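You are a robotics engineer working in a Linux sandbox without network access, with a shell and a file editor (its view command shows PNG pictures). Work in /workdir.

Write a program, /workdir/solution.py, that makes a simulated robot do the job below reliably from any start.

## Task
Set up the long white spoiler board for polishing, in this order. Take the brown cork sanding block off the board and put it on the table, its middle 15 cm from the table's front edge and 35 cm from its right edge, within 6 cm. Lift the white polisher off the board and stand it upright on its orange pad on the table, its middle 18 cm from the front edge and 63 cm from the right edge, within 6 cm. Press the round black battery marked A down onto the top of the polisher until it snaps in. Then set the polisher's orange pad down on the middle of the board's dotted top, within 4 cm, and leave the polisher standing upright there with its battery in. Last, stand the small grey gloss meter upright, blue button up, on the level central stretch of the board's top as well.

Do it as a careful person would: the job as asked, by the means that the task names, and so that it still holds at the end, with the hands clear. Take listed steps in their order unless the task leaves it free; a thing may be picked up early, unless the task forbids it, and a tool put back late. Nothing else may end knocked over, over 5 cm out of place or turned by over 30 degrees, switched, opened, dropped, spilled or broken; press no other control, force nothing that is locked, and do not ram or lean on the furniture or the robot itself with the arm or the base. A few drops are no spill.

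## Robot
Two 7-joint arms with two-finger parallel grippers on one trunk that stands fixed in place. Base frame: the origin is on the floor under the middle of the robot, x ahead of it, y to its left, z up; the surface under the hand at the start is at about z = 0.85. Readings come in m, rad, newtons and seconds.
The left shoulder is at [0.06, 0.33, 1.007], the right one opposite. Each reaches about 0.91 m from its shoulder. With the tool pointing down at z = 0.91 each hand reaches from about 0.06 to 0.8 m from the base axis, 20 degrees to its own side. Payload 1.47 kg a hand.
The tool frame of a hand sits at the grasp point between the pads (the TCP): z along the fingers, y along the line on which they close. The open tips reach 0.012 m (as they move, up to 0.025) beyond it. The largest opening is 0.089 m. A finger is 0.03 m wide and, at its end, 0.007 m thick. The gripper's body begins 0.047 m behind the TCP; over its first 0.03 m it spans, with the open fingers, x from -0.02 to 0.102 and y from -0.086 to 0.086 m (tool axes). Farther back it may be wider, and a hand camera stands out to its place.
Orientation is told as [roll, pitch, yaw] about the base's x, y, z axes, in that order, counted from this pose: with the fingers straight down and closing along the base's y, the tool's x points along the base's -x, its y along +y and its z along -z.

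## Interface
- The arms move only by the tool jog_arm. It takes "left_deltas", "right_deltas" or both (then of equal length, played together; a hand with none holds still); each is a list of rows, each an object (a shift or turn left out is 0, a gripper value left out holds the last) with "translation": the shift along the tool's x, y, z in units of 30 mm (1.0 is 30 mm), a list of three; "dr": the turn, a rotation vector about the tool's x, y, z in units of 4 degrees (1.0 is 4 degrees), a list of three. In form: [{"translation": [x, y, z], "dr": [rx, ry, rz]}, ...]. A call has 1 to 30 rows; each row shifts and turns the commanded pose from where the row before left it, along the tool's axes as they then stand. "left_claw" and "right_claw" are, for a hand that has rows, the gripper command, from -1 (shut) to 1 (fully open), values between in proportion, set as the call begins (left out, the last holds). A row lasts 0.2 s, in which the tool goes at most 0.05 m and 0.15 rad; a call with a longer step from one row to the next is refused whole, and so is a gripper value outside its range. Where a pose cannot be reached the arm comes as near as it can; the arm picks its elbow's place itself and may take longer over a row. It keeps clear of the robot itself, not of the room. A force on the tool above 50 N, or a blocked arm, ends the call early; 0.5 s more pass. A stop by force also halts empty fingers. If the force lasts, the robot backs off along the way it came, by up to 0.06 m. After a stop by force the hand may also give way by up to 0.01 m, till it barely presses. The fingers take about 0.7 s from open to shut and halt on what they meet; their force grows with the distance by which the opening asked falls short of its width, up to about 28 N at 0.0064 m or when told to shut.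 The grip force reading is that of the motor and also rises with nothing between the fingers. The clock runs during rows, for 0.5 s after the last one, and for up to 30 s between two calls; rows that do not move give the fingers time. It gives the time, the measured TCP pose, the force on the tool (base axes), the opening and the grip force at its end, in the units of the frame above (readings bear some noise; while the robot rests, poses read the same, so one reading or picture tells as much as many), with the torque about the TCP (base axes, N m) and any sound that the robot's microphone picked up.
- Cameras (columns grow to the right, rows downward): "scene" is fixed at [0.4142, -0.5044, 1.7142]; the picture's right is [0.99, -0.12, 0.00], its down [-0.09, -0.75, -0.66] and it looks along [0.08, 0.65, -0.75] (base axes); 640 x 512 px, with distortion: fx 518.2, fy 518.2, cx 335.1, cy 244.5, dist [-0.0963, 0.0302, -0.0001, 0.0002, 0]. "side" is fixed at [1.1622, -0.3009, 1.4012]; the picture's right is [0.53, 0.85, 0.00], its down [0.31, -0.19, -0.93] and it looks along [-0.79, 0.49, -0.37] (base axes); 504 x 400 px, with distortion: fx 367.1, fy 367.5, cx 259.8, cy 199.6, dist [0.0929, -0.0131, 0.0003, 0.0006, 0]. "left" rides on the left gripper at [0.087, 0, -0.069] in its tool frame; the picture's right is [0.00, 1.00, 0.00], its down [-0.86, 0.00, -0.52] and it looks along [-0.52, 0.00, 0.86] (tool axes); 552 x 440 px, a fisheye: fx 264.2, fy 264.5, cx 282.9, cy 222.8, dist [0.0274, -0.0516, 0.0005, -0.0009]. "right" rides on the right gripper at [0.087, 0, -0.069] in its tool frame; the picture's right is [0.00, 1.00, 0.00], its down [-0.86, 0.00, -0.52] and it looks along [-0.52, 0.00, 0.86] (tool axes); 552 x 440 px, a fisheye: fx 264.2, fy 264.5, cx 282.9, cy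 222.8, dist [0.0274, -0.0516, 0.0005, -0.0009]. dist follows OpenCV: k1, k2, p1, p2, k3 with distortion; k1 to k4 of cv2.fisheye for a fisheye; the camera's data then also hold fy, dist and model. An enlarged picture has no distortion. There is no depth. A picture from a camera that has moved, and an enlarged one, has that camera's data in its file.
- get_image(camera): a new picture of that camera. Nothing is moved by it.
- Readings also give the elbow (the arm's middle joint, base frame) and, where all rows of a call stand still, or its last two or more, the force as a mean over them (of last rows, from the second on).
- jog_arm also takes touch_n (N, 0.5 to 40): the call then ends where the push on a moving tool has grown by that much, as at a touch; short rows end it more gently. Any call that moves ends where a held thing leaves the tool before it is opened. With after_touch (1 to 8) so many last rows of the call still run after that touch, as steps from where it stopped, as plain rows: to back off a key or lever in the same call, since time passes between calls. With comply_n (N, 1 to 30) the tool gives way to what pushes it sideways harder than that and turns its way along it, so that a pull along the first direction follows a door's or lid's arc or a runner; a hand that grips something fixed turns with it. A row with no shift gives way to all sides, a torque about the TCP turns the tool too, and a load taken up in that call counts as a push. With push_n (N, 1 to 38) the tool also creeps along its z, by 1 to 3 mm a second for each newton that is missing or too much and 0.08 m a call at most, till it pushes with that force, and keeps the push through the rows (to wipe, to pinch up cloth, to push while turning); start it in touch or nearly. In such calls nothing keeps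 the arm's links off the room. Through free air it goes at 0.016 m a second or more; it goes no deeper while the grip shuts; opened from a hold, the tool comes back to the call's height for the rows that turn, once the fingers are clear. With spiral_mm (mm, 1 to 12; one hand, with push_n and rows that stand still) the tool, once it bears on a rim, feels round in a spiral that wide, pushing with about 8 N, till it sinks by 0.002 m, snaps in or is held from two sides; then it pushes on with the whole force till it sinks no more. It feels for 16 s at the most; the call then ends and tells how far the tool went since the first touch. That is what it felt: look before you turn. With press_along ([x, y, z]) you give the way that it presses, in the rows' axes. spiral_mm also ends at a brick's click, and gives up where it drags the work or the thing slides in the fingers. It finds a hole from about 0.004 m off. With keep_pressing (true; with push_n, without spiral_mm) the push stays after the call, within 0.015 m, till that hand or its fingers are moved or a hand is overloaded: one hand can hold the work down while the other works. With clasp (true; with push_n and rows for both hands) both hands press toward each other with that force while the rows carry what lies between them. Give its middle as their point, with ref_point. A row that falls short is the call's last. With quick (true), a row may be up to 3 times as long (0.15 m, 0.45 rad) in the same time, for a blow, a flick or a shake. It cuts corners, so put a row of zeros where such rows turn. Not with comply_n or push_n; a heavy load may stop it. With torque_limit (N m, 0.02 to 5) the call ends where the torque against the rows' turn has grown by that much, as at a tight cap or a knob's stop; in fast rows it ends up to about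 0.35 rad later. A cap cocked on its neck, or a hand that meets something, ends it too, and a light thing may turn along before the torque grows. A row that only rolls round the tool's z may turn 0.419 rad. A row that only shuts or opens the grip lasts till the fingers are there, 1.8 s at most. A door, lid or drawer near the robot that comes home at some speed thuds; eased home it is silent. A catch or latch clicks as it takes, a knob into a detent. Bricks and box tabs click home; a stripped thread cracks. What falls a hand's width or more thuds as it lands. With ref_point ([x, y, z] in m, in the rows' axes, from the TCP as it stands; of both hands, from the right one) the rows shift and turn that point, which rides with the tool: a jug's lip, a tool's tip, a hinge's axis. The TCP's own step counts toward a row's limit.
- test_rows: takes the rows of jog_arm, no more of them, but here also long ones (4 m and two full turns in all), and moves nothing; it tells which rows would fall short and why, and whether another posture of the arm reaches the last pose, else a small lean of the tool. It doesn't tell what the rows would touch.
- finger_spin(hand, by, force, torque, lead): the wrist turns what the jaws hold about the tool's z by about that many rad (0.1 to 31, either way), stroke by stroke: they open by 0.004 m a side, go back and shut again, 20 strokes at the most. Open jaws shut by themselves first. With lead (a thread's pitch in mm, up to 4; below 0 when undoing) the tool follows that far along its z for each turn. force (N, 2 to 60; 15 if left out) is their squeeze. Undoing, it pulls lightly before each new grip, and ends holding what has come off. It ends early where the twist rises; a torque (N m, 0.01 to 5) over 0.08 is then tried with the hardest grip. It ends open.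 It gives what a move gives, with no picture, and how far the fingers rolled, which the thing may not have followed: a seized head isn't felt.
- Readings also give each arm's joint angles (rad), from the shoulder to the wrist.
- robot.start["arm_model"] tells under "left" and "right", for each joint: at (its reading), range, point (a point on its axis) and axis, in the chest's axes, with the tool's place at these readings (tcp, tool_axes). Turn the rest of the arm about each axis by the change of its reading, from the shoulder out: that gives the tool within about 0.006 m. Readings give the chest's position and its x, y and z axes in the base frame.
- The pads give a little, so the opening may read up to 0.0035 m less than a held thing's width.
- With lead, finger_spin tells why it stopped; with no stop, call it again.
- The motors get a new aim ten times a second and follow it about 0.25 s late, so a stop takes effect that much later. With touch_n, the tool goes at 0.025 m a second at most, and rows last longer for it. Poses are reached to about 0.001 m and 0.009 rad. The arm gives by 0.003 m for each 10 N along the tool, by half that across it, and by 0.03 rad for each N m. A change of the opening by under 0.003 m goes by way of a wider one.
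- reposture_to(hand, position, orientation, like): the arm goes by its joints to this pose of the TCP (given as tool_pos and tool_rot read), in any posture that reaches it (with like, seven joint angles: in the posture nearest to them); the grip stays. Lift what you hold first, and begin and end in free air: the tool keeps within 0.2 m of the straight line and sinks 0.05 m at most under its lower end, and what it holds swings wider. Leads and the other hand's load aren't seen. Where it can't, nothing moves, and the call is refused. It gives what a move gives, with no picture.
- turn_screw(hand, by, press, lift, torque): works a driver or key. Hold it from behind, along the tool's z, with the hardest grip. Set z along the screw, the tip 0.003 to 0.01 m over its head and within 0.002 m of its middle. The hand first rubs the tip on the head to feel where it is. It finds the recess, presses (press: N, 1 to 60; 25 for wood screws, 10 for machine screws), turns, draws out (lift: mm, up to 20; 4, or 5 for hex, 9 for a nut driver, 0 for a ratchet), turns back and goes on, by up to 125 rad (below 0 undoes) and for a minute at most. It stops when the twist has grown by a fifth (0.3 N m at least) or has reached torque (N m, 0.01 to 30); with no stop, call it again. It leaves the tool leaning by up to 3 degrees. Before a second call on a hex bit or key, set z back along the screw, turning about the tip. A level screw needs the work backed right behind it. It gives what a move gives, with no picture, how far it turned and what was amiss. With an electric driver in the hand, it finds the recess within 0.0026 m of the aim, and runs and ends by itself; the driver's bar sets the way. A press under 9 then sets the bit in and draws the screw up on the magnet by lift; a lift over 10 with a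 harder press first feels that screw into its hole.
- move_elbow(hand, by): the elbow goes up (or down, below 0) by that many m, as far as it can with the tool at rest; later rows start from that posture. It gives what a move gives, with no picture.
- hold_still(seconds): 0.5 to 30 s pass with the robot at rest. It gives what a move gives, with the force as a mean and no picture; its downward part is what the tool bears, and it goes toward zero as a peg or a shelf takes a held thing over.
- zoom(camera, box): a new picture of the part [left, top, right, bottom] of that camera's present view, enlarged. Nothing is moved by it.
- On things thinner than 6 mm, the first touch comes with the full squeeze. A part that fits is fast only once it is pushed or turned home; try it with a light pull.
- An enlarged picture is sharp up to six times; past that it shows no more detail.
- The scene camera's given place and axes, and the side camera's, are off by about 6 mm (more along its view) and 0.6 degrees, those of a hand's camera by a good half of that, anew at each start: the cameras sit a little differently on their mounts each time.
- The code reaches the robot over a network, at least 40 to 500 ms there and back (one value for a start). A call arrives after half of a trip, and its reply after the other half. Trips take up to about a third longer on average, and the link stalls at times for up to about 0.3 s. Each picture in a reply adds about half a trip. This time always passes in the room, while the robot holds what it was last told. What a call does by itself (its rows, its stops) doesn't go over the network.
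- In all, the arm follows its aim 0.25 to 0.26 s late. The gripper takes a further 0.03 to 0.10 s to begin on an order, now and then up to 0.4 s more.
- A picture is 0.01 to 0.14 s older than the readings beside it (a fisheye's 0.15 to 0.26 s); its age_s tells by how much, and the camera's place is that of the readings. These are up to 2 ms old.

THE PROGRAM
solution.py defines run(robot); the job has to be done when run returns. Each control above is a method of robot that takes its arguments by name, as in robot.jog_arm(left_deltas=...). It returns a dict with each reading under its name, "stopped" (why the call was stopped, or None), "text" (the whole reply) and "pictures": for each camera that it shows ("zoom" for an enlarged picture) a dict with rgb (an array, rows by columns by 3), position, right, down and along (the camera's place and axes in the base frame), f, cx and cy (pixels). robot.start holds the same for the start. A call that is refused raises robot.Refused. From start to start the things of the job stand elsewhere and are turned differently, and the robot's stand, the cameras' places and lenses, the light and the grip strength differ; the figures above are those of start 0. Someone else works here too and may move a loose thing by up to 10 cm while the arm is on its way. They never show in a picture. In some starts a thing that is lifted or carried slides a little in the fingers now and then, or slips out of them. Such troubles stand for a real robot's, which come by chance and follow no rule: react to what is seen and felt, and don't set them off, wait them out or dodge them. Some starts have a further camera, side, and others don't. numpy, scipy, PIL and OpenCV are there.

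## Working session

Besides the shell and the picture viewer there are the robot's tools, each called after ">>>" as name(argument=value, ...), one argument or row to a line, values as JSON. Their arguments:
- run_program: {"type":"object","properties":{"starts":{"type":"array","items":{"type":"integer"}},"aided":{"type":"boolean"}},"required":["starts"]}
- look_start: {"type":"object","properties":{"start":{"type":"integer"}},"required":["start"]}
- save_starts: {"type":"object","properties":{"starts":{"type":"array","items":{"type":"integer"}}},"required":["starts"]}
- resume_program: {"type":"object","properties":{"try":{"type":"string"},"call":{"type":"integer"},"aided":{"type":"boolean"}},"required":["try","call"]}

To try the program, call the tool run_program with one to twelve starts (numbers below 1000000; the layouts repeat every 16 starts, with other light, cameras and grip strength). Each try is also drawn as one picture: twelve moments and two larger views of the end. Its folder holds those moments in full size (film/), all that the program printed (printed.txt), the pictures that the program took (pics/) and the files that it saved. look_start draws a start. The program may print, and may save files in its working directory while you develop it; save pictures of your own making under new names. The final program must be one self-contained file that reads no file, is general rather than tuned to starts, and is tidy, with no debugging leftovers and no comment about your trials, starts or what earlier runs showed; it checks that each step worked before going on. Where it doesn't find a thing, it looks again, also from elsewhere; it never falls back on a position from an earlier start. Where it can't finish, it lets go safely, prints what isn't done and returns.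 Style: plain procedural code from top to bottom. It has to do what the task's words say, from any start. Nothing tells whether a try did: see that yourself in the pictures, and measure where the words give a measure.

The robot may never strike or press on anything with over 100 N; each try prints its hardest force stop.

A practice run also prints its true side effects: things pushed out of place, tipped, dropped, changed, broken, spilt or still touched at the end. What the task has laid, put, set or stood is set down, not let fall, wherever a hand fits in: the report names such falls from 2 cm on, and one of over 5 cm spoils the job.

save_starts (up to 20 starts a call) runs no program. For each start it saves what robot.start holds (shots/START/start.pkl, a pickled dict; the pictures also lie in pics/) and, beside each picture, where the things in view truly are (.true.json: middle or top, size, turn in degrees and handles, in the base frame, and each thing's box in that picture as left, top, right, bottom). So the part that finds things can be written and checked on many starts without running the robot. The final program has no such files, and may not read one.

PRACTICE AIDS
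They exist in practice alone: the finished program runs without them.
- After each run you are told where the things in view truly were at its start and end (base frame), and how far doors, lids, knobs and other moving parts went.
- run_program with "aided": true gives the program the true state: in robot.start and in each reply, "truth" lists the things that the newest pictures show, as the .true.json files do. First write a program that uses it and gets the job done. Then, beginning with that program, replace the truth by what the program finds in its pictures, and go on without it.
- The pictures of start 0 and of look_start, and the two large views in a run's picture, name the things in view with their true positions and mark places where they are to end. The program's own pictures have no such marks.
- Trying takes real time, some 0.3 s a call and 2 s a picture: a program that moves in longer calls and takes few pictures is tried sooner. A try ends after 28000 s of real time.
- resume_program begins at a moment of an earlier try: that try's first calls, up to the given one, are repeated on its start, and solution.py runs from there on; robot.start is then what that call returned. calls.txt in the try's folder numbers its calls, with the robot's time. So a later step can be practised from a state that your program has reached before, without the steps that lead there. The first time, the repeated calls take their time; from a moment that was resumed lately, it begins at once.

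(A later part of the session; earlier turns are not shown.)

View /workdir/pics/m_scene_0.png

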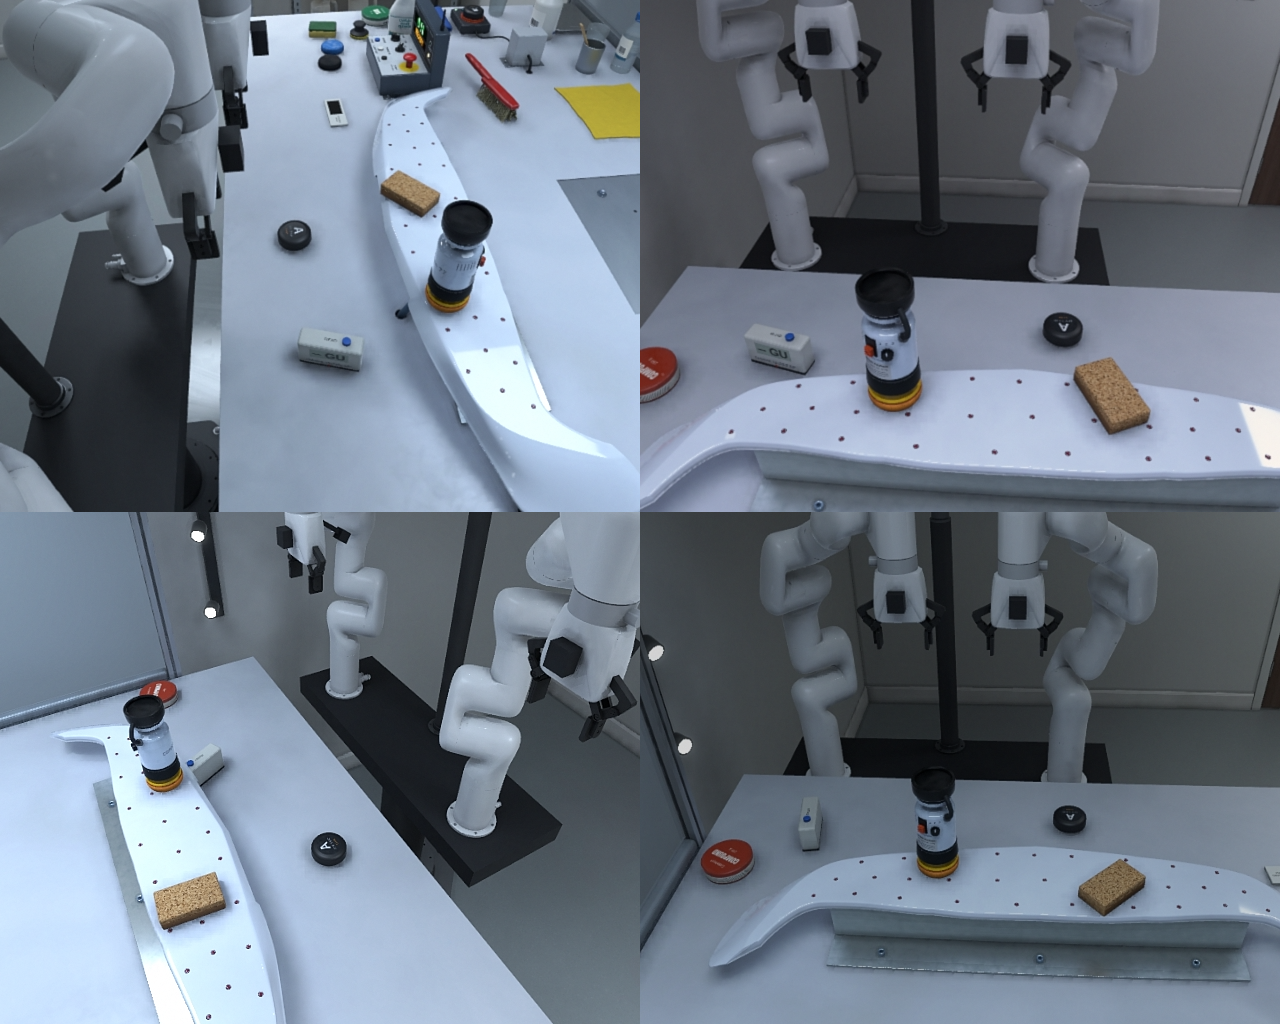

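View /workdir/pics/m_scene_4.png

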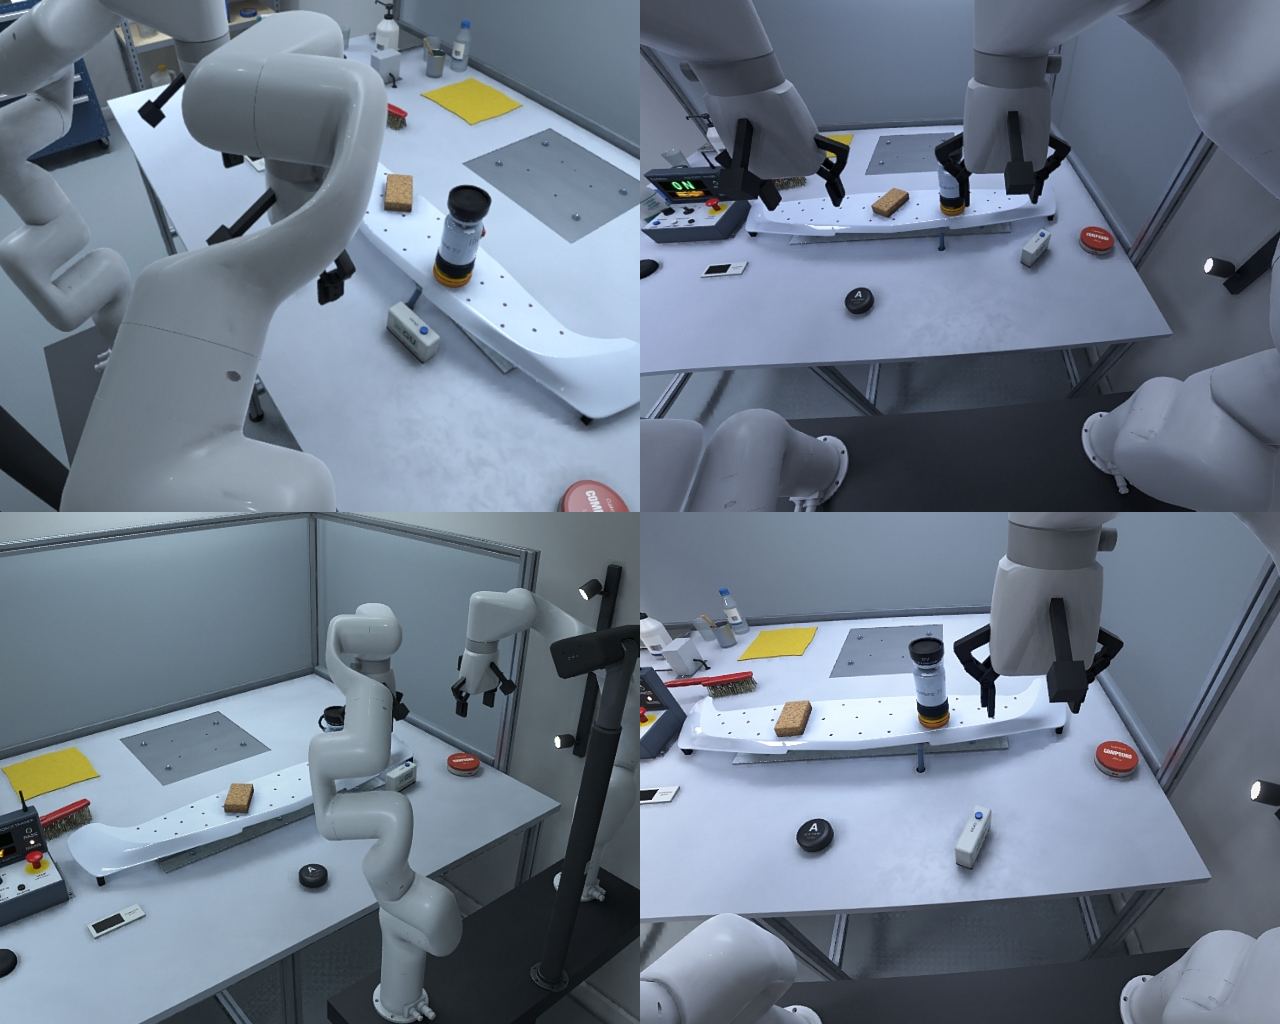

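View /workdir/pics/m_right_0.png

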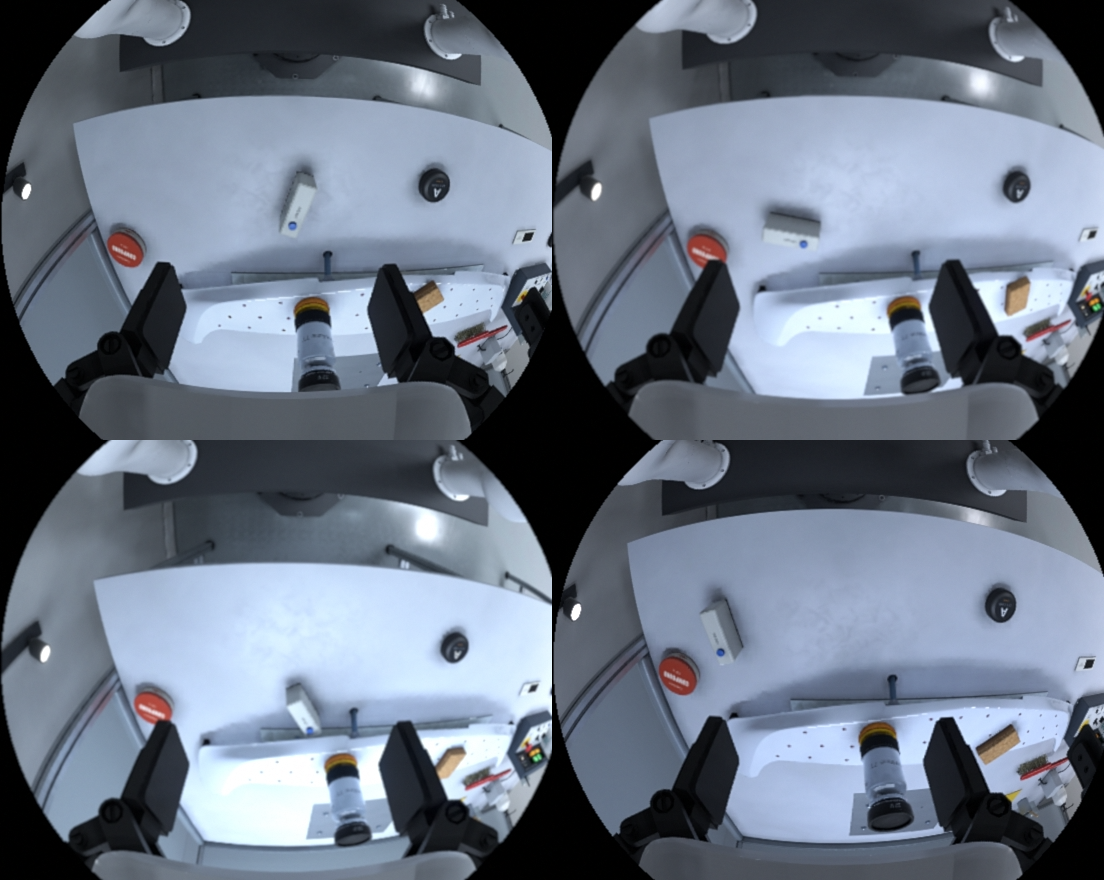

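View /workdir/pics/m_side_0.png

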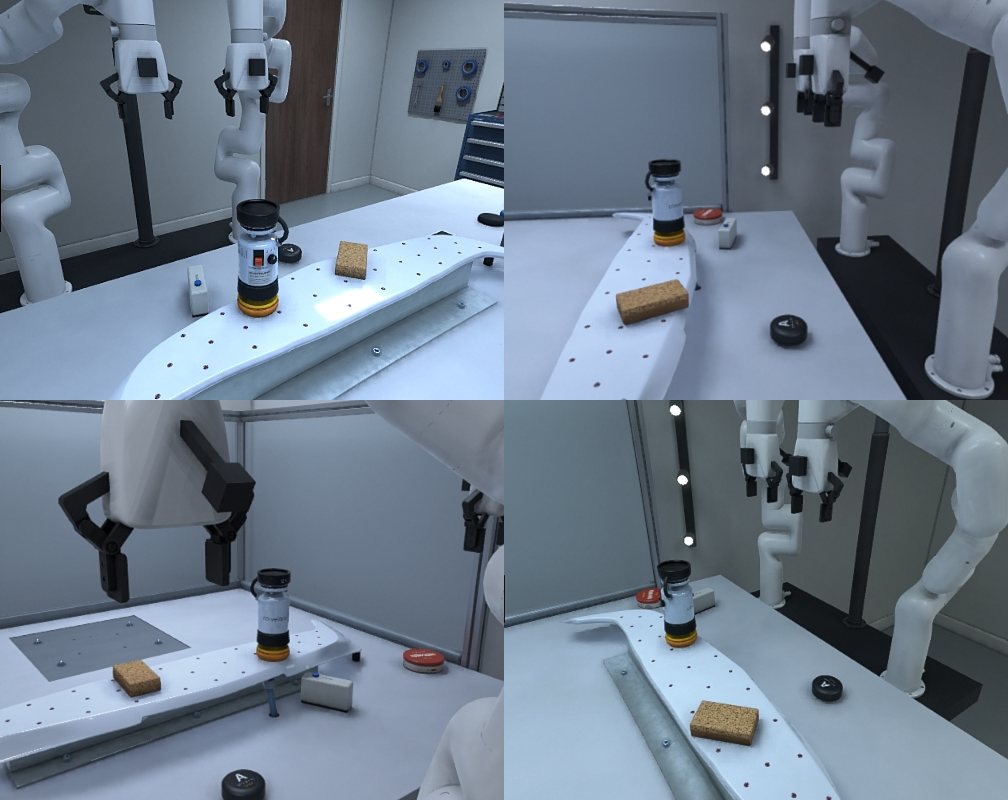

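```bash
cd /workdir; cat > solution.py <<'E'
import numpy as np, pickle, time
from scipy.spatial.transform import Rotation as Rot
R0=np.diag([-1.,1,-1])
def pose(st,h):
    return np.array(st[h+'_tool_pos']), Rot.from_euler('xyz',st[h+'_tool_rot']).as_matrix()@R0
def ori(yaw=0,tilt=0,spin=0):
    return Rot.from_euler('ZYZ',[yaw,-tilt,spin],degrees=True).as_matrix()@R0
def rows(p,R,p1,R1,step=0.04,turn=0.13):
    rv=Rot.from_matrix(R.T@R1).as_rotvec()
    n=max(1,int(np.ceil(max(np.linalg.norm(p1-p)/step,np.linalg.norm(rv)/turn))))
    out=[]
    for i in range(n):
        Ri=R@Rot.from_rotvec(rv*i/n).as_matrix()
        out.append({'translation':list(Ri.T@(p1-p)/n/0.03),'dr':list(np.degrees(rv/n)/4)})
    return out
def run(robot):
    st=robot.start
    def go(h,p1,R1):
        nonlocal st
        p,R=pose(st,h); p1=np.array(p1)
        rw=rows(p,R,p1,R1)
        t=robot.test_rows(**{h+'_deltas':rw}); print('TEST',{k:v for k,v in t.items()})
        st=robot.jog_arm(**{h+'_deltas':rw})
        p,R=pose(st,h)
        print(h,p1,'err',np.round(p-p1,4),np.round(Rot.from_matrix(R.T@R1).as_rotvec(),4),st['stopped'],list(st.get('pictures',{})), st[h+'_joint angles'],st[h+'_elbow'])
    n=[0]
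    def pic(c,box=None):
        r=robot.get_image(camera=c) if box is None else robot.zoom(camera=c,box=box)
        n[0]+=1
        pickle.dump(r,open(f'p{n[0]}.pkl','wb'))
        return r
    r=pic('side',[220,190,310,320]); print(r['text']); print({k:v for k,v in r['pictures']['zoom'].items() if k!='rgb'})
    pic('scene',[400,190,520,320])
    pic('scene',[265,205,325,265])
    go('right',[0.3,-0.3,1.27],ori(0,0))
    print(st['text'])
    go('left',[0.42,0.27,1.0],ori(0,0)); pic('left'); pic('left',[200,150,360,310])
    go('left',[0.45,0.15,1.27],ori(0,0))
    go('left',[0.6,0.05,1.25],ori(-15,30)); pic('left')
    go('left',[0.66,0.02,1.22],ori(-15,45)); pic('left'); pic('left',[180,100,380,300])
    go('left',[0.55,0.05,1.22],ori(-15,75)); pic('left')
    go('left',[0.55,0.05,1.10],ori(-15,85)); pic('left'); pic('side');pic('scene')
    print(st['text'])
    print(robot.get_image(camera='left')['truth'])
E
```

```text
(no output)
```

>>> run_program(
  starts=[0],
  aided=true,
)

```text
start 0: the program ran to its end; ended at 19 s after 27 calls; force stops 0; side effects: none; picture: runs/002_start0/film.png
truly, at the start (base frame, m): sanding block middle [0.665, 0.26, 0.975], turned -49.0 degrees; front table strip top [0.39, 0.43, 0.85], turned -90.0 degrees; rotary polisher middle [0.68, 0.011, 1.077], turned -121.0 degrees; spoiler top top [0.705, 0.19, 0.96], turned -90.0 degrees; gloss meter middle [0.465, -0.032, 0.883], turned -18.0 degrees; read button middle [0.492, -0.041, 0.919], slid to -0.0 (shut 0.0, open 0.003); battery pack middle [0.42, 0.27, 0.865], turned -90.0 degrees; polisher switch middle [0.71, -0.016, 1.078], slid to -0.0 (shut 0.0, open 0.01); speed dial middle [0.715, 0.009, 1.078], turned to 50.0 degrees (shut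 0.0, open 100.0)
truly, at the end (base frame, m): sanding block middle [0.665, 0.26, 0.975], turned -49.0 degrees; front table strip top [0.39, 0.43, 0.85], turned -90.0 degrees; rotary polisher middle [0.68, 0.011, 1.077], turned -121.0 degrees; spoiler top top [0.705, 0.19, 0.96], turned -90.0 degrees; gloss meter middle [0.465, -0.032, 0.883], turned -18.0 degrees; speed dial middle [0.715, 0.009, 1.078], turned to 50.0 degrees (shut 0.0, open 100.0); polisher switch middle [0.71, -0.016, 1.078], slid to -0.0 (shut 0.0, open 0.01); yellow backing plate middle [0.676, 0.004, 0.985], turned to 0.0 degrees (shut 0.0, open 360.0); orange polishing pad middle [0.676, 0.004, 0.97], turned -90.0 degrees; read button middle [0.492, -0.041, 0.919], slid to -0.0 (shut 0.0, open 0.003); battery pack middle [0.42, 0.27, 0.865], turned -90.0 degrees
truly, parts that move: read button slides from 0 (shut) to 3 (open) mm: -0 at the start, -0 to -0 on the way, -0 at the end; polisher switch slides from 0 (shut) to 10 (open) mm: -0 at the start, -0 to -0 on the way, -0 at the end; speed dial turns from 0 (shut) to 100 (open) degrees: 50 at the start, 50 to 50 on the way, 50 at the end; yellow backing plate turns from 0 (shut) to 360 (open) degrees: 0 at the start, 0 to 0 on the way, 0 at the end
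656] [0.0787, 0.3639, 1.2992]
t: 17.9
left_tool_pos: [0.5512, 0.049, 1.097]
left_tool_rot: [0.009, -1.482, -0.274]
left_contact_force: [0.4, -0.1, 0.2]
left_wrist_torque: [0.0, 0.01, -0.01]
left_grip_width: 0.0887
left_gripper_force: 0.1
left_joint angles: [1.197, -0.239, -0.574, 2.358, -2.484, 0.648, -0.656]
left_elbow: [0.0787, 0.3639, 1.2992]
right_tool_pos: [0.2997, -0.2998, 1.2705]
right_tool_rot: [0.0, 0.0, 0.0]
right_contact_force: [-0.7, 0.3, -0.4]
right_wrist_torque: [0.01, -0.01, 0.02]
right_grip_width: 0.0888
right_gripper_force: 0.1
right_joint angles: [0.623, -0.55, -0.241, 1.593, -0.143, 2.08, -2.794]
right_elbow: [-0.0215, -0.4046, 1.2844]
left joints allow a turn about the tool's z of: [2.443, -5.061]
chest position: [-0.0001, -0.0, 1.0069]
chest axes: [[1.0, 0.0, 0.0], [0.0, 1.0, 0.0], [0.0, 0.0, 1.0]]
[{'name': 'sanding block', 'centre': [0.665, 0.26, 0.975], 'size': [0.11, 0.062, 0.03], 'yaw': -49.0, 'tilt': 0, 'foot_top_z': [0.96, 0.99]}, {'name': 'front table strip', 'top': [0.39, 0.43, 0.85], 'size': [1.88, 0.24], 'yaw': -90.0}, {'name': 'rotary polisher', 'centre': [0.68, 0.011, 1.077], 'size': [0.092, 0.077, 0.17], 'yaw': -121.0, 'tilt': 0, 'foot_top_z': [0.991, 1.162]}, {'name': 'spoiler top', 'top': [0.705, 0.19, 0.96], 'size': [0.52, 0.124], 'yaw': -90.0}, {'name': 'gloss meter', 'centre': [0.465, -0.032, 0.883], 'size': [0.116, 0.038, 0.066], 'yaw': -18.0, 'tilt': 0, 'foot_top_z': [0.85, 0.916]}, {'name': 'speed dial', 'centre': [0.715, 0.009, 1.078], 'handles': [[0.717, 0.009, 1.078]], 'moves': 'turns', 'axis': [-0.99, -0.1, 0.0], 'pivot': [0.712, 0.008, 1.078], 'now': 50.0, 'shut_open': [0.0, 100.0]}, {'name': 'polisher switch', 'centre': [0.71, -0.016, 1.078], 'handles': [[0.713, -0.017, 1.078]], 'moves': 'slides', 'axis': [0.0, 0.0, 1.0],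 'now': -0.0, 'shut_open': [0.0, 0.01]}, {'name': 'yellow backing plate', 'centre': [0.676, 0.004, 0.985], 'moves': 'turns', 'axis': [0.0, 0.0, -1.0], 'pivot': [0.676, 0.004, 0.981], 'now': 0.0, 'shut_open': [0.0, 360.0]}, {'name': 'orange polishing pad', 'centre': [0.676, 0.004, 0.97], 'size': [0.078, 0.078, 0.022], 'yaw': -90.0, 'tilt': 180, 'foot_top_z': [0.958, 0.981]}, {'name': 'read button', 'centre': [0.492, -0.041, 0.919], 'handles': [[0.492, -0.041, 0.923]], 'moves': 'slides', 'axis': [0.0, 0.0, -1.0], 'now': -0.0, 'shut_open': [0.0, 0.003]}, {'name': 'battery pack', 'centre': [0.42, 0.27, 0.865], 'size': [0.075, 0.075, 0.031], 'yaw': -90.0, 'tilt': 0, 'foot_top_z': [0.85, 0.881]}]
```

```bash
cd /workdir; ls runs/002_start0 runs/002_start0/pics; cut -c1-420 runs/002_start0/printed.txt | head -120 | grep -v "^right_\|^left_\|^chest"; cat runs/002_start0/calls.txt | cut -c1-200 | head -30
```

```text
runs/002_start0:
calls.txt
film
film.png
p1.pkl
p10.pkl
p11.pkl
p12.pkl
p2.pkl
p3.pkl
p4.pkl
p5.pkl
p6.pkl
p7.pkl
p8.pkl
p9.pkl
pics
printed.txt
solution.py

runs/002_start0/pics:
000_left.json
000_left.png
000_right.json
000_right.png
000_scene.json
000_scene.png
000_side.json
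000_side.png
001_zoom.json
001_zoom.png
002_zoom.json
002_zoom.png
003_zoom.json
003_zoom.png
009_left.json
009_left.png
010_zoom.json
010_zoom.png
016_left.json
016_left.png
019_left.json
019_left.png
020_zoom.json
020_zoom.png
023_left.json
023_left.png
027_left.json
027_left.png
028_side.json
028_side.png
029_scene.json
029_scene.png
030_left.json
030_left.png
3.07 times; it has an f, cx and cy of its own
{'position': array([ 1.1622, -0.3009,  1.4012]), 'right': array([0.5316, 0.847 , 0.    ]), 'down': array([ 0.3099, -0.1945, -0.9307]), 'along': array([-0.7883,  0.4948, -0.3659]), 'f': 1128.4, 'cx': 235.9, 'cy': 29.3, 'age_s': 0.082}
TEST {'stopped': None, 'text': 'every row is in reach', 'every row is in reach': '', 'truth': [{'name': 'sanding block', 'centre': [0.665, 0.26, 0.975], 'size': [0.11, 0.062, 0.03], 'yaw': -49.0, 'tilt': 0, 'foot_top_z': [0.96, 0.99]}, {'name': 'front table strip', 'top': [0.39, 0.43, 0.85], 'size': [1.88, 0.24], 'yaw': -90.0}, {'name': 'rotary polisher', 'centre': [0.68, 0.011, 1.077], 'size': [0.092, 0.077, 0.17], 
right [ 0.3  -0.3   1.27] err [-0.0002  0.0004  0.    ] [ 0.004 -0.002 -0.   ] None [] [0.623, -0.55, -0.243, 1.595, -0.141, 2.079, -2.796] [-0.0214, -0.4001, 1.2848]
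t: 3.2
right joints allow a turn about the tool's z of: [6.283, -1.571]
TEST {'stopped': None, 'text': 'every row is in reach', 'every row is in reach': '', 'truth': [{'name': 'sanding block', 'centre': [0.665, 0.26, 0.975], 'size': [0.11, 0.062, 0.03], 'yaw': -49.0, 'tilt': 0, 'foot_top_z': [0.96, 0.99]}, {'name': 'front table strip', 'top': [0.39, 0.43, 0.85], 'size': [1.88, 0.24], 'yaw': -90.0}, {'name': 'rotary polisher', 'centre': [0.68, 0.011, 1.077], 'size': [0.092, 0.077, 0.17], 
left [0.42 0.27 1.  ] err [-0.0005  0.0013  0.0002] [ 0.    -0.003  0.   ] None [] [1.031, -0.524, -0.73, 2.3, -0.354, 1.271, -2.66] [0.0293, 0.4453, 1.2796]
TEST {'stopped': None, 'text': 'every row is in reach', 'every row is in reach': '', 'truth': [{'name': 'sanding block', 'centre': [0.665, 0.26, 0.975], 'size': [0.11, 0.062, 0.03], 'yaw': -49.0, 'tilt': 0, 'foot_top_z': [0.96, 0.99]}, {'name': 'front table strip', 'top': [0.39, 0.43, 0.85], 'size': [1.88, 0.24], 'yaw': -90.0}, {'name': 'rotary polisher', 'centre': [0.68, 0.011, 1.077], 'size': [0.092, 0.077, 0.17], 
left [0.45 0.15 1.27] err [ 0.0011 -0.001  -0.0004] [-0.     0.002 -0.002] None [] [1.047, 0.14, -0.737, 0.993, 0.103, 2.042, -2.78] [0.13, 0.2809, 1.2949]
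TEST {'stopped': None, 'text': 'every row is in reach', 'every row is in reach': '', 'truth': [{'name': 'sanding block', 'centre': [0.665, 0.26, 0.975], 'size': [0.11, 0.062, 0.03], 'yaw': -49.0, 'tilt': 0, 'foot_top_z': [0.96, 0.99]}, {'name': 'front table strip', 'top': [0.39, 0.43, 0.85], 'size': [1.88, 0.24], 'yaw': -90.0}, {'name': 'rotary polisher', 'centre': [0.68, 0.011, 1.077], 'size': [0.092, 0.077, 0.17], 
left [0.6  0.05 1.25] err [-0.0015  0.0015  0.0012] [ 0.0029 -0.0056  0.005 ] None [] [1.148, 0.215, -0.764, 1.211, 0.061, 1.262, -2.967] [0.1308, 0.2531, 1.2838]
TEST {'stopped': None, 'text': 'every row is in reach', 'every row is in reach': '', 'truth': [{'name': 'sanding block', 'centre': [0.665, 0.26, 0.975], 'size': [0.11, 0.062, 0.03], 'yaw': -49.0, 'tilt': 0, 'foot_top_z': [0.96, 0.99]}, {'name': 'front table strip', 'top': [0.39, 0.43, 0.85], 'size': [1.88, 0.24], 'yaw': -90.0}, {'name': 'rotary polisher', 'centre': [0.68, 0.011, 1.077], 'size': [0.092, 0.077, 0.17], 
left [0.66 0.02 1.22] err [ 0.0012 -0.0029 -0.0004] [-0.0042  0.0056 -0.0072] None [] [1.159, 0.237, -0.744, 1.449, -0.002, 0.738, -2.916] [0.135, 0.2482, 1.2821]
TEST {'stopped': None, 'text': 'every row is in reach', 'every row is in reach': '', 'truth': [{'name': 'sanding block', 'centre': [0.665, 0.26, 0.975], 'size': [0.11, 0.062, 0.03], 'yaw': -49.0, 'tilt': 0, 'foot_top_z': [0.96, 0.99]}, {'name': 'front table strip', 'top': [0.39, 0.43, 0.85], 'size': [1.88, 0.24], 'yaw': -90.0}, {'name': 'rotary polisher', 'centre': [0.68, 0.011, 1.077], 'size': [0.092, 0.077, 0.17], 
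left [0.55 0.05 1.22] err [-0.0019  0.001   0.0013] [0.0034 0.     0.0033] None [] [1.114, -0.36, -0.506, 2.142, -1.662, 0.407, -1.546] [0.0566, 0.3939, 1.2986]
TEST {'stopped': None, 'text': 'every row is in reach', 'every row is in reach': '', 'truth': [{'name': 'sanding block', 'centre': [0.665, 0.26, 0.975], 'size': [0.11, 0.062, 0.03], 'yaw': -49.0, 'tilt': 0, 'foot_top_z': [0.96, 0.99]}, {'name': 'front table strip', 'top': [0.39, 0.43, 0.85], 'size': [1.88, 0.24], 'yaw': -90.0}, {'name': 'rotary polisher', 'centre': [0.68, 0.011, 1.077], 'size': [0.092, 0.077, 0.17], 
left [0.55 0.05 1.1 ] err [ 0.0012 -0.001  -0.003 ] [-0.0032 -0.0015 -0.0011] None [] [1.197, -0.239, -0.574, 2.358, -2.484, 0.648, -0.656] [0.0787, 0.3639, 1.2992]
t: 17.9
left joints allow a turn about the tool's z of: [2.443, -5.061]
[{'name': 'sanding block', 'centre': [0.665, 0.26, 0.975], 'size': [0.11, 0.062, 0.03], 'yaw': -49.0, 'tilt': 0, 'foot_top_z': [0.96, 0.99]}, {'name': 'front table strip', 'top': [0.39, 0.43, 0.85], 'size': [1.88, 0.24], 'yaw': -90.0}, {'name': 'rotary polisher', 'centre': [0.68, 0.011, 1.077], 'size': [0.092, 0.077, 0.17], 'yaw': -121.0, 'tilt': 0, 'foot_top_z': [0.991, 1.162]}, {'name': 'spoiler top', 'top': [0.705
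1 0.2 s zoom
2 0.6 s zoom
3 0.9 s zoom
4 1.3 s test_rows
5 3.2 s jog_arm
6 3.4 s test_rows
7 5.8 s jog_arm
8 6.0 s get_image
9 6.3 s zoom
10 6.7 s test_rows
11 9.0 s jog_arm
12 9.3 s test_rows
13 11.0 s jog_arm
14 11.2 s get_image
15 11.6 s test_rows
16 13.1 s jog_arm
17 13.3 s get_image
18 13.6 s zoom
19 14.0 s test_rows
20 15.6 s jog_arm
21 15.8 s get_image
22 16.2 s test_rows
23 17.9 s jog_arm
24 18.1 s get_image
25 18.5 s get_image
26 18.9 s get_image
27 19.2 s get_image
```

```bash
cd /workdir; cat > mont.py <<'E'
import sys,cv2,numpy as np
def mont(files,out,cols=3,h=440):
    ims=[cv2.imread(f) if isinstance(f,str) else f for f in files]
    ims=[cv2.resize(i,(int(i.shape[1]*h/i.shape[0]),h),interpolation=cv2.INTER_AREA if i.shape[0]>h else cv2.INTER_CUBIC) for i in ims]
    rows=[np.hstack(ims[i:i+cols]) for i in range(0,len(ims),cols)]
    W=max(r.shape[1] for r in rows)
    cv2.imwrite(out,np.vstack([cv2.copyMakeBorder(r,0,0,0,W-r.shape[1],0) for r in rows]))
if __name__=='__main__':
    mont(sys.argv[4:],sys.argv[1],int(sys.argv[2]),int(sys.argv[3]))
E
cd runs/002_start0/pics; python3 /workdir/mont.py /workdir/pics/a.png 3 500 001_zoom.png 002_zoom.png 003_zoom.png 009_left.png 010_zoom.png 016_left.png;  python3 /workdir/mont.py /workdir/pics/b.png 3 440 019_left.png 020_zoom.png 023_left.png 027_left.png 028_side.png 029_scene.png; cat 010_zoom.json; python3 -c "
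import cv2,glob
for f in sorted(glob.glob('*zoom.png')): print(f,cv2.imread(f).shape)"
```

```text
{"position": [0.3326, 0.2713, 1.0695], "right": [0.0011, 1.0, -0.0001], "down": [0.8561, -0.001, 0.5168], "along": [0.5168, -0.0007, -0.8561], "f": 853.2, "cx": 286.6, "cy": 249.4, "age_s": 0.231}001_zoom.png (396, 504, 3)
002_zoom.png (512, 640, 3)
003_zoom.png (512, 640, 3)
010_zoom.png (552, 552, 3)
020_zoom.png (552, 552, 3)
```

View /workdir/pics/a.png

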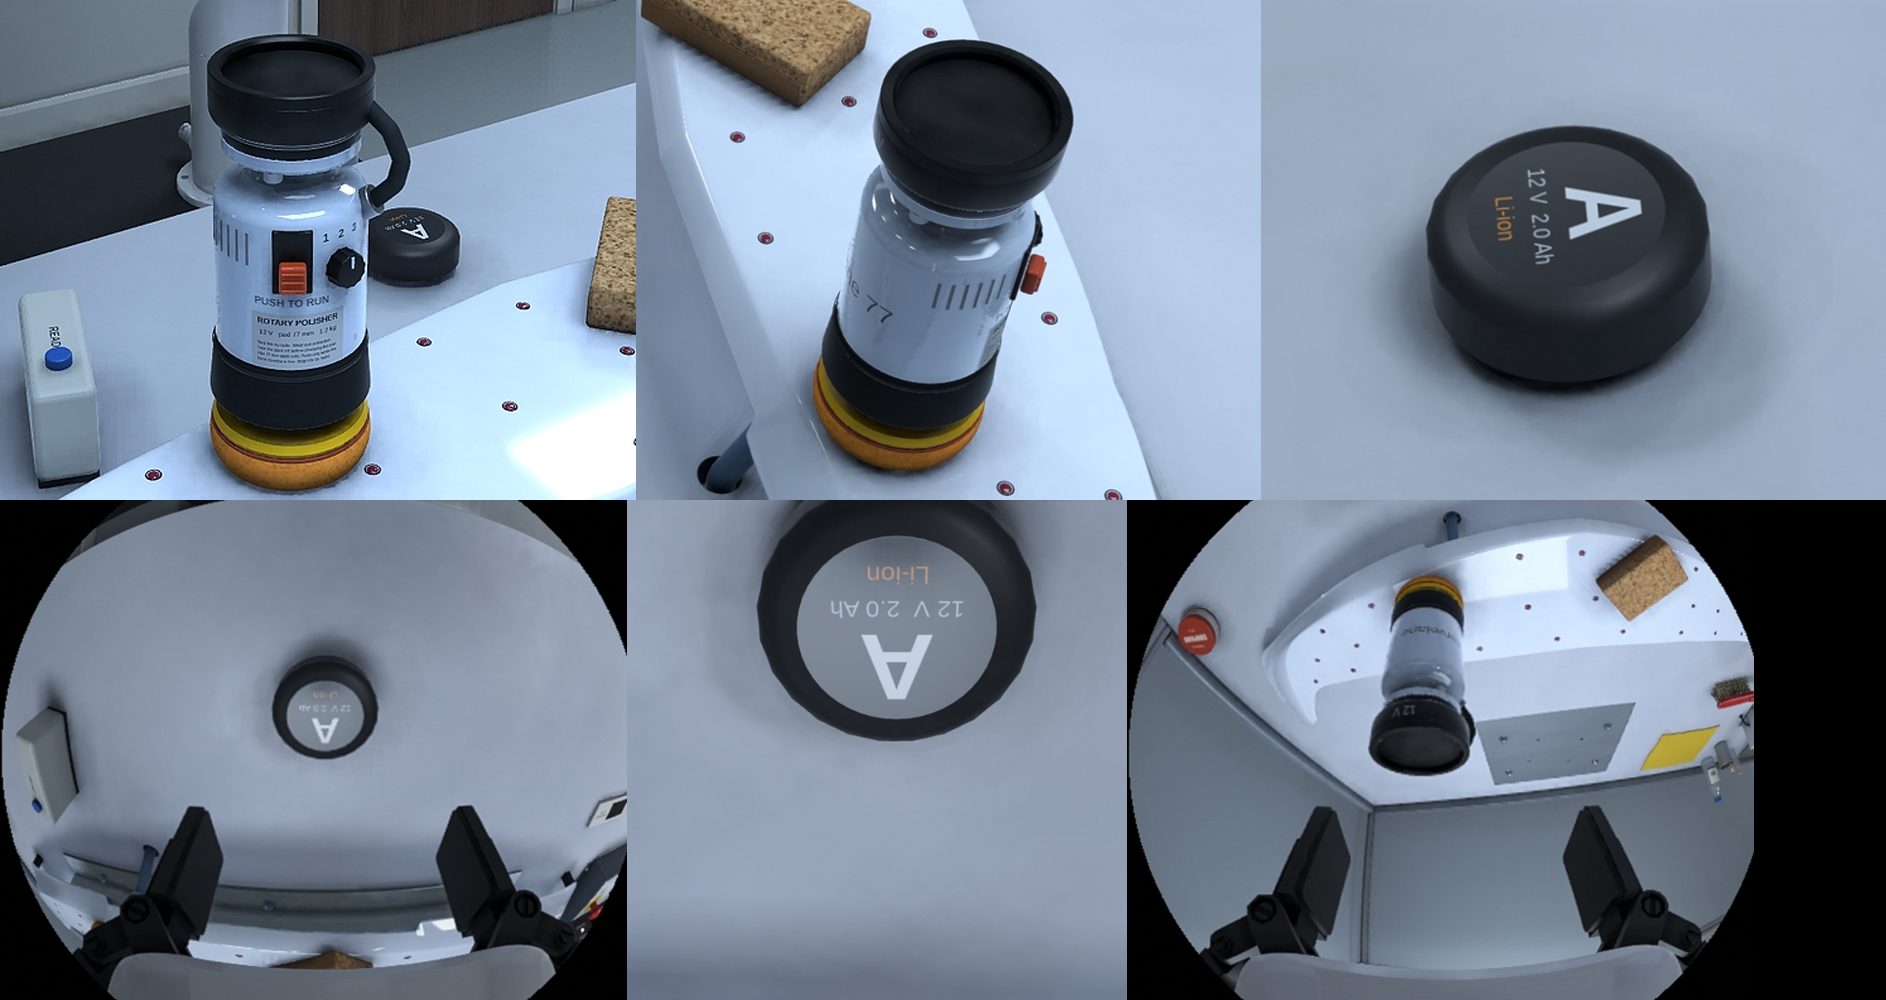

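View /workdir/pics/b.png

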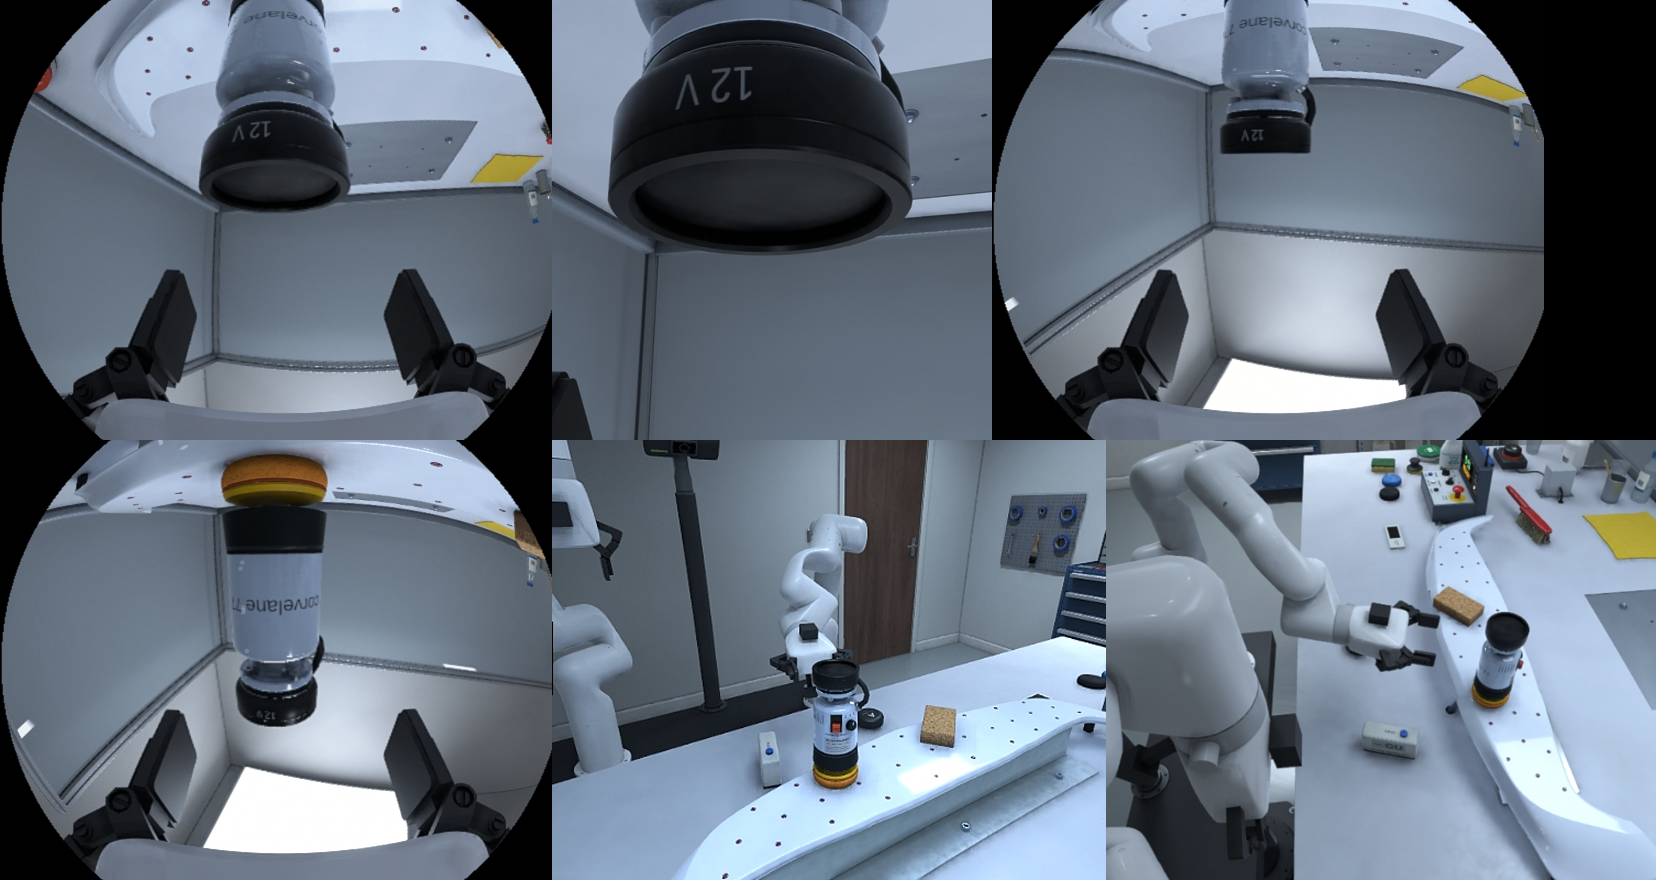

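```bash
cd /workdir; cat > cam.py <<'E'
import numpy as np, cv2, json
def load(path):
    p=json.load(open(path+'.json')); p['rgb']=cv2.imread(path+'.png')[:,:,::-1].copy()
    for k in ('position','right','down','along'): p[k]=np.array(p[k])
    return p
def project(p,X):
    X=np.asarray(X,float); d=X-p['position']
    x,y,z=d@p['right'],d@p['down'],d@p['along']
    if p.get('model')=='fisheye':
        r=np.hypot(x,y)+1e-12; th=np.arctan2(r,z); k=p['dist']
        td=th*(1+k[0]*th**2+k[1]*th**4+k[2]*th**6+k[3]*th**8)
        u,v=x/r*td,y/r*td
    else:
        u,v=x/z,y/z
        if p.get('model')=='radial':
            k=p['dist']; r2=u*u+v*v; g=1+k[0]*r2+k[1]*r2**2+k[4]*r2**3
            u,v=u*g+2*k[2]*u*v+k[3]*(r2+2*u*u), v*g+k[2]*(r2+2*v*v)+2*k[3]*u*v
    return np.stack([p['cx']+p['f']*u,p['cy']+p.get('fy',p['f'])*v],-1)
def plane_img(p,o,a,b,na,nb,res):
    A,B=np.meshgrid(np.arange(na)*res,np.arange(nb)*res)
    X=np.array(o)+A[...,None]*np.array(a)+B[...,None]*np.array(b)
    uv=project(p,X).astype(np.float32)
    return cv2.remap(p['rgb'],uv[...,0],uv[...,1],cv2.INTER_CUBIC)
E
python3 -c "
from cam import *
out=[]
for f in ['027_left','023_left','001_zoom']:
    p=load('runs/002_start0/pics/'+f)
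    c=np.array([0.6765,0.004,0]); d=c-p['position']; d[2]=0; d/=np.linalg.norm(d); a=np.array([d[1],-d[0],0])
    res=0.00025
    im=plane_img(p,c-0.06*a+[0,0,1.18],a,[0,0,-1],480,960,res)
    im=(255*(im/255.)**0.6).astype(np.uint8)[:,:,::-1].copy()
    for k in range(0,25):
        cv2.line(im,(0,k*40),(15,k*40),(0,0,255),1); cv2.putText(im,'%.2f'%(1.18-k*.01-0.96),(18,k*40+4),0,0.4,(0,0,255))
    for k in range(13): cv2.line(im,(k*40,0),(k*40,960),(0,255,0),1) if k in(2,3,6,9,10) else None
    out.append(im)
cv2.imwrite('pics/a.png',np.hstack(out))
"
```

```text
(no output)
```

View /workdir/pics/a.png

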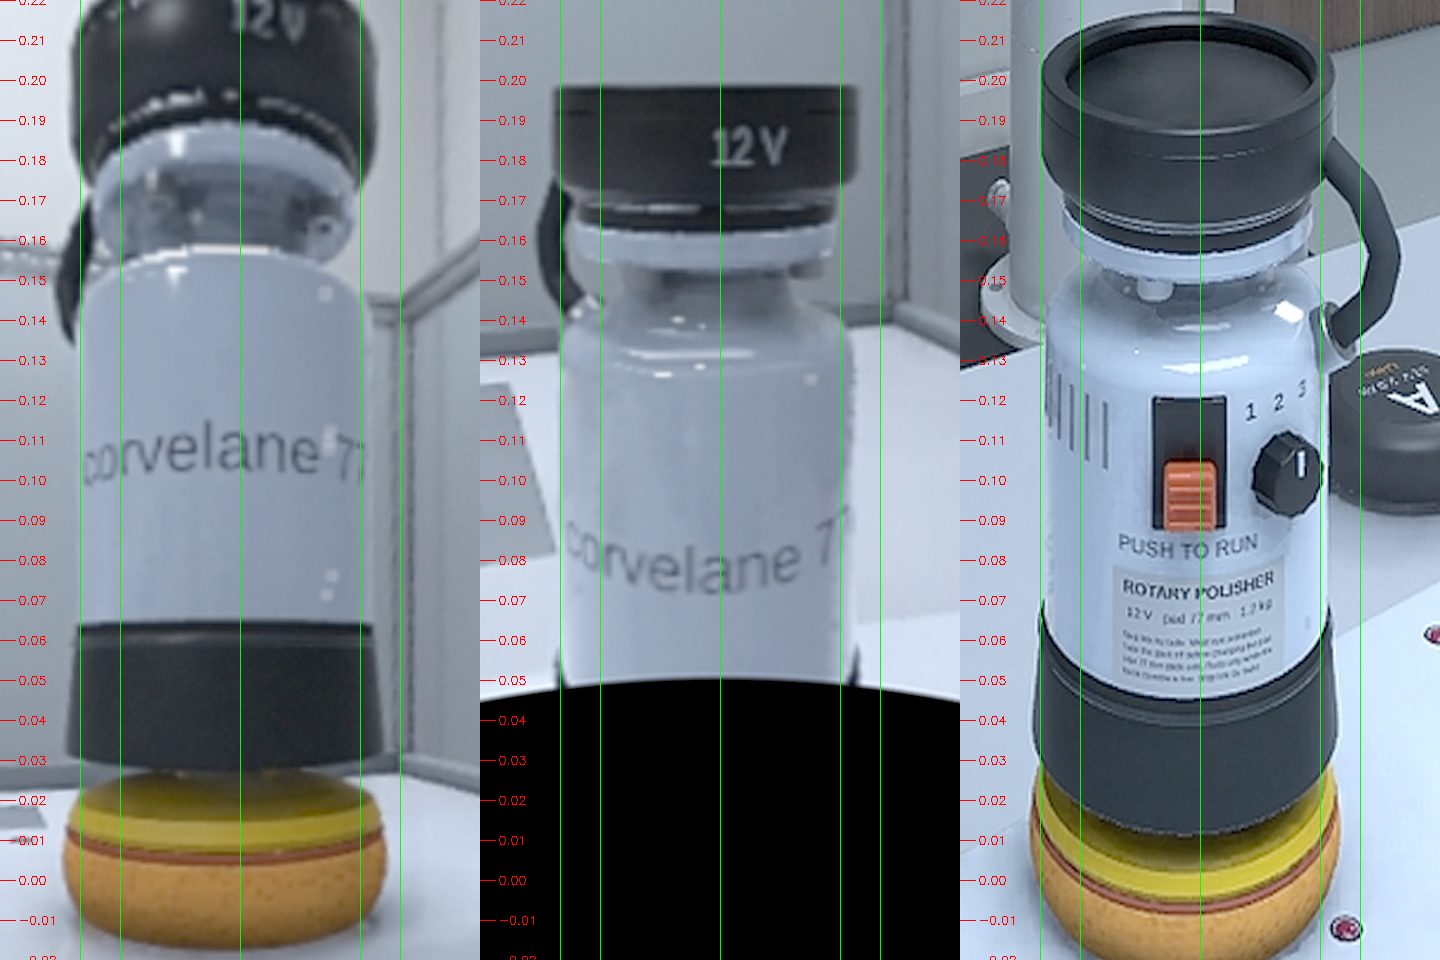

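```bash
cd /workdir; python3 - <<'E'
s=open('solution.py').read()
i=s.index("    r=pic('side'")
s=s[:i].replace("t=robot.test_rows(**{h+'_deltas':rw}); print('TEST',{k:v for k,v in t.items()})","t=robot.test_rows(**{h+'_deltas':rw}); print('TEST',t['text'])").replace("st=robot.jog_arm(**{h+'_deltas':rw})","st=robot.jog_arm(**{h+'_deltas':rw}); a=pose(st,h)[0]; st=robot.hold_still(seconds=0.5); print('settle',a-pose(st,h)[0])")
s+='''    go('right',[0.33,-0.35,1.27],ori(0,0))
    go('left',[0.6,0.2,1.25],ori(0,0)); pic('left')
    go('left',[0.6,0.45,1.2],ori(0,0)); pic('left')
    go('left',[0.45,0.45,1.2],ori(90,0))
    go('right',[0.58,-0.2,1.25],ori(0,0)); pic('right')
    go('right',[0.55,-0.22,1.05],ori(0,0)); pic('right')
    go('right',[0.45,-0.2,1.25],ori(0,0))
    go('right',[0.4,-0.1,1.15],ori(90,60))
    go('left',[0.4,0.3,1.15],ori(0,0)); pic('right'); pic('right',[160,80,400,320])
    go('left',[0.4,0.3,1.15],ori(90,0)); pic('right',[160,80,400,320])
    st=robot.jog_arm(left_deltas=[{}]*5,left_claw=0.0); print(st['text']); pic('right',[160,80,400,320])
    st=robot.jog_arm(left_deltas=[{}]*5,left_claw=-1.0); print(st['text']); pic('right',[160,80,400,320])
    print(robot.test_rows(left_deltas=[{'translation':[0,-20,0]}])['text'])
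    print(robot.test_rows(left_deltas=[{'translation':[0,20,0]}])['text'])
    print(robot.test_rows(left_deltas=[{'dr':[0,0,80]}])['text'])
    print(robot.test_rows(left_deltas=[{'dr':[0,0,-40]},{'dr':[0,0,-40]}])['text'])
'''
open('solution.py','w').write(s)
E
```

```text
(no output)
```

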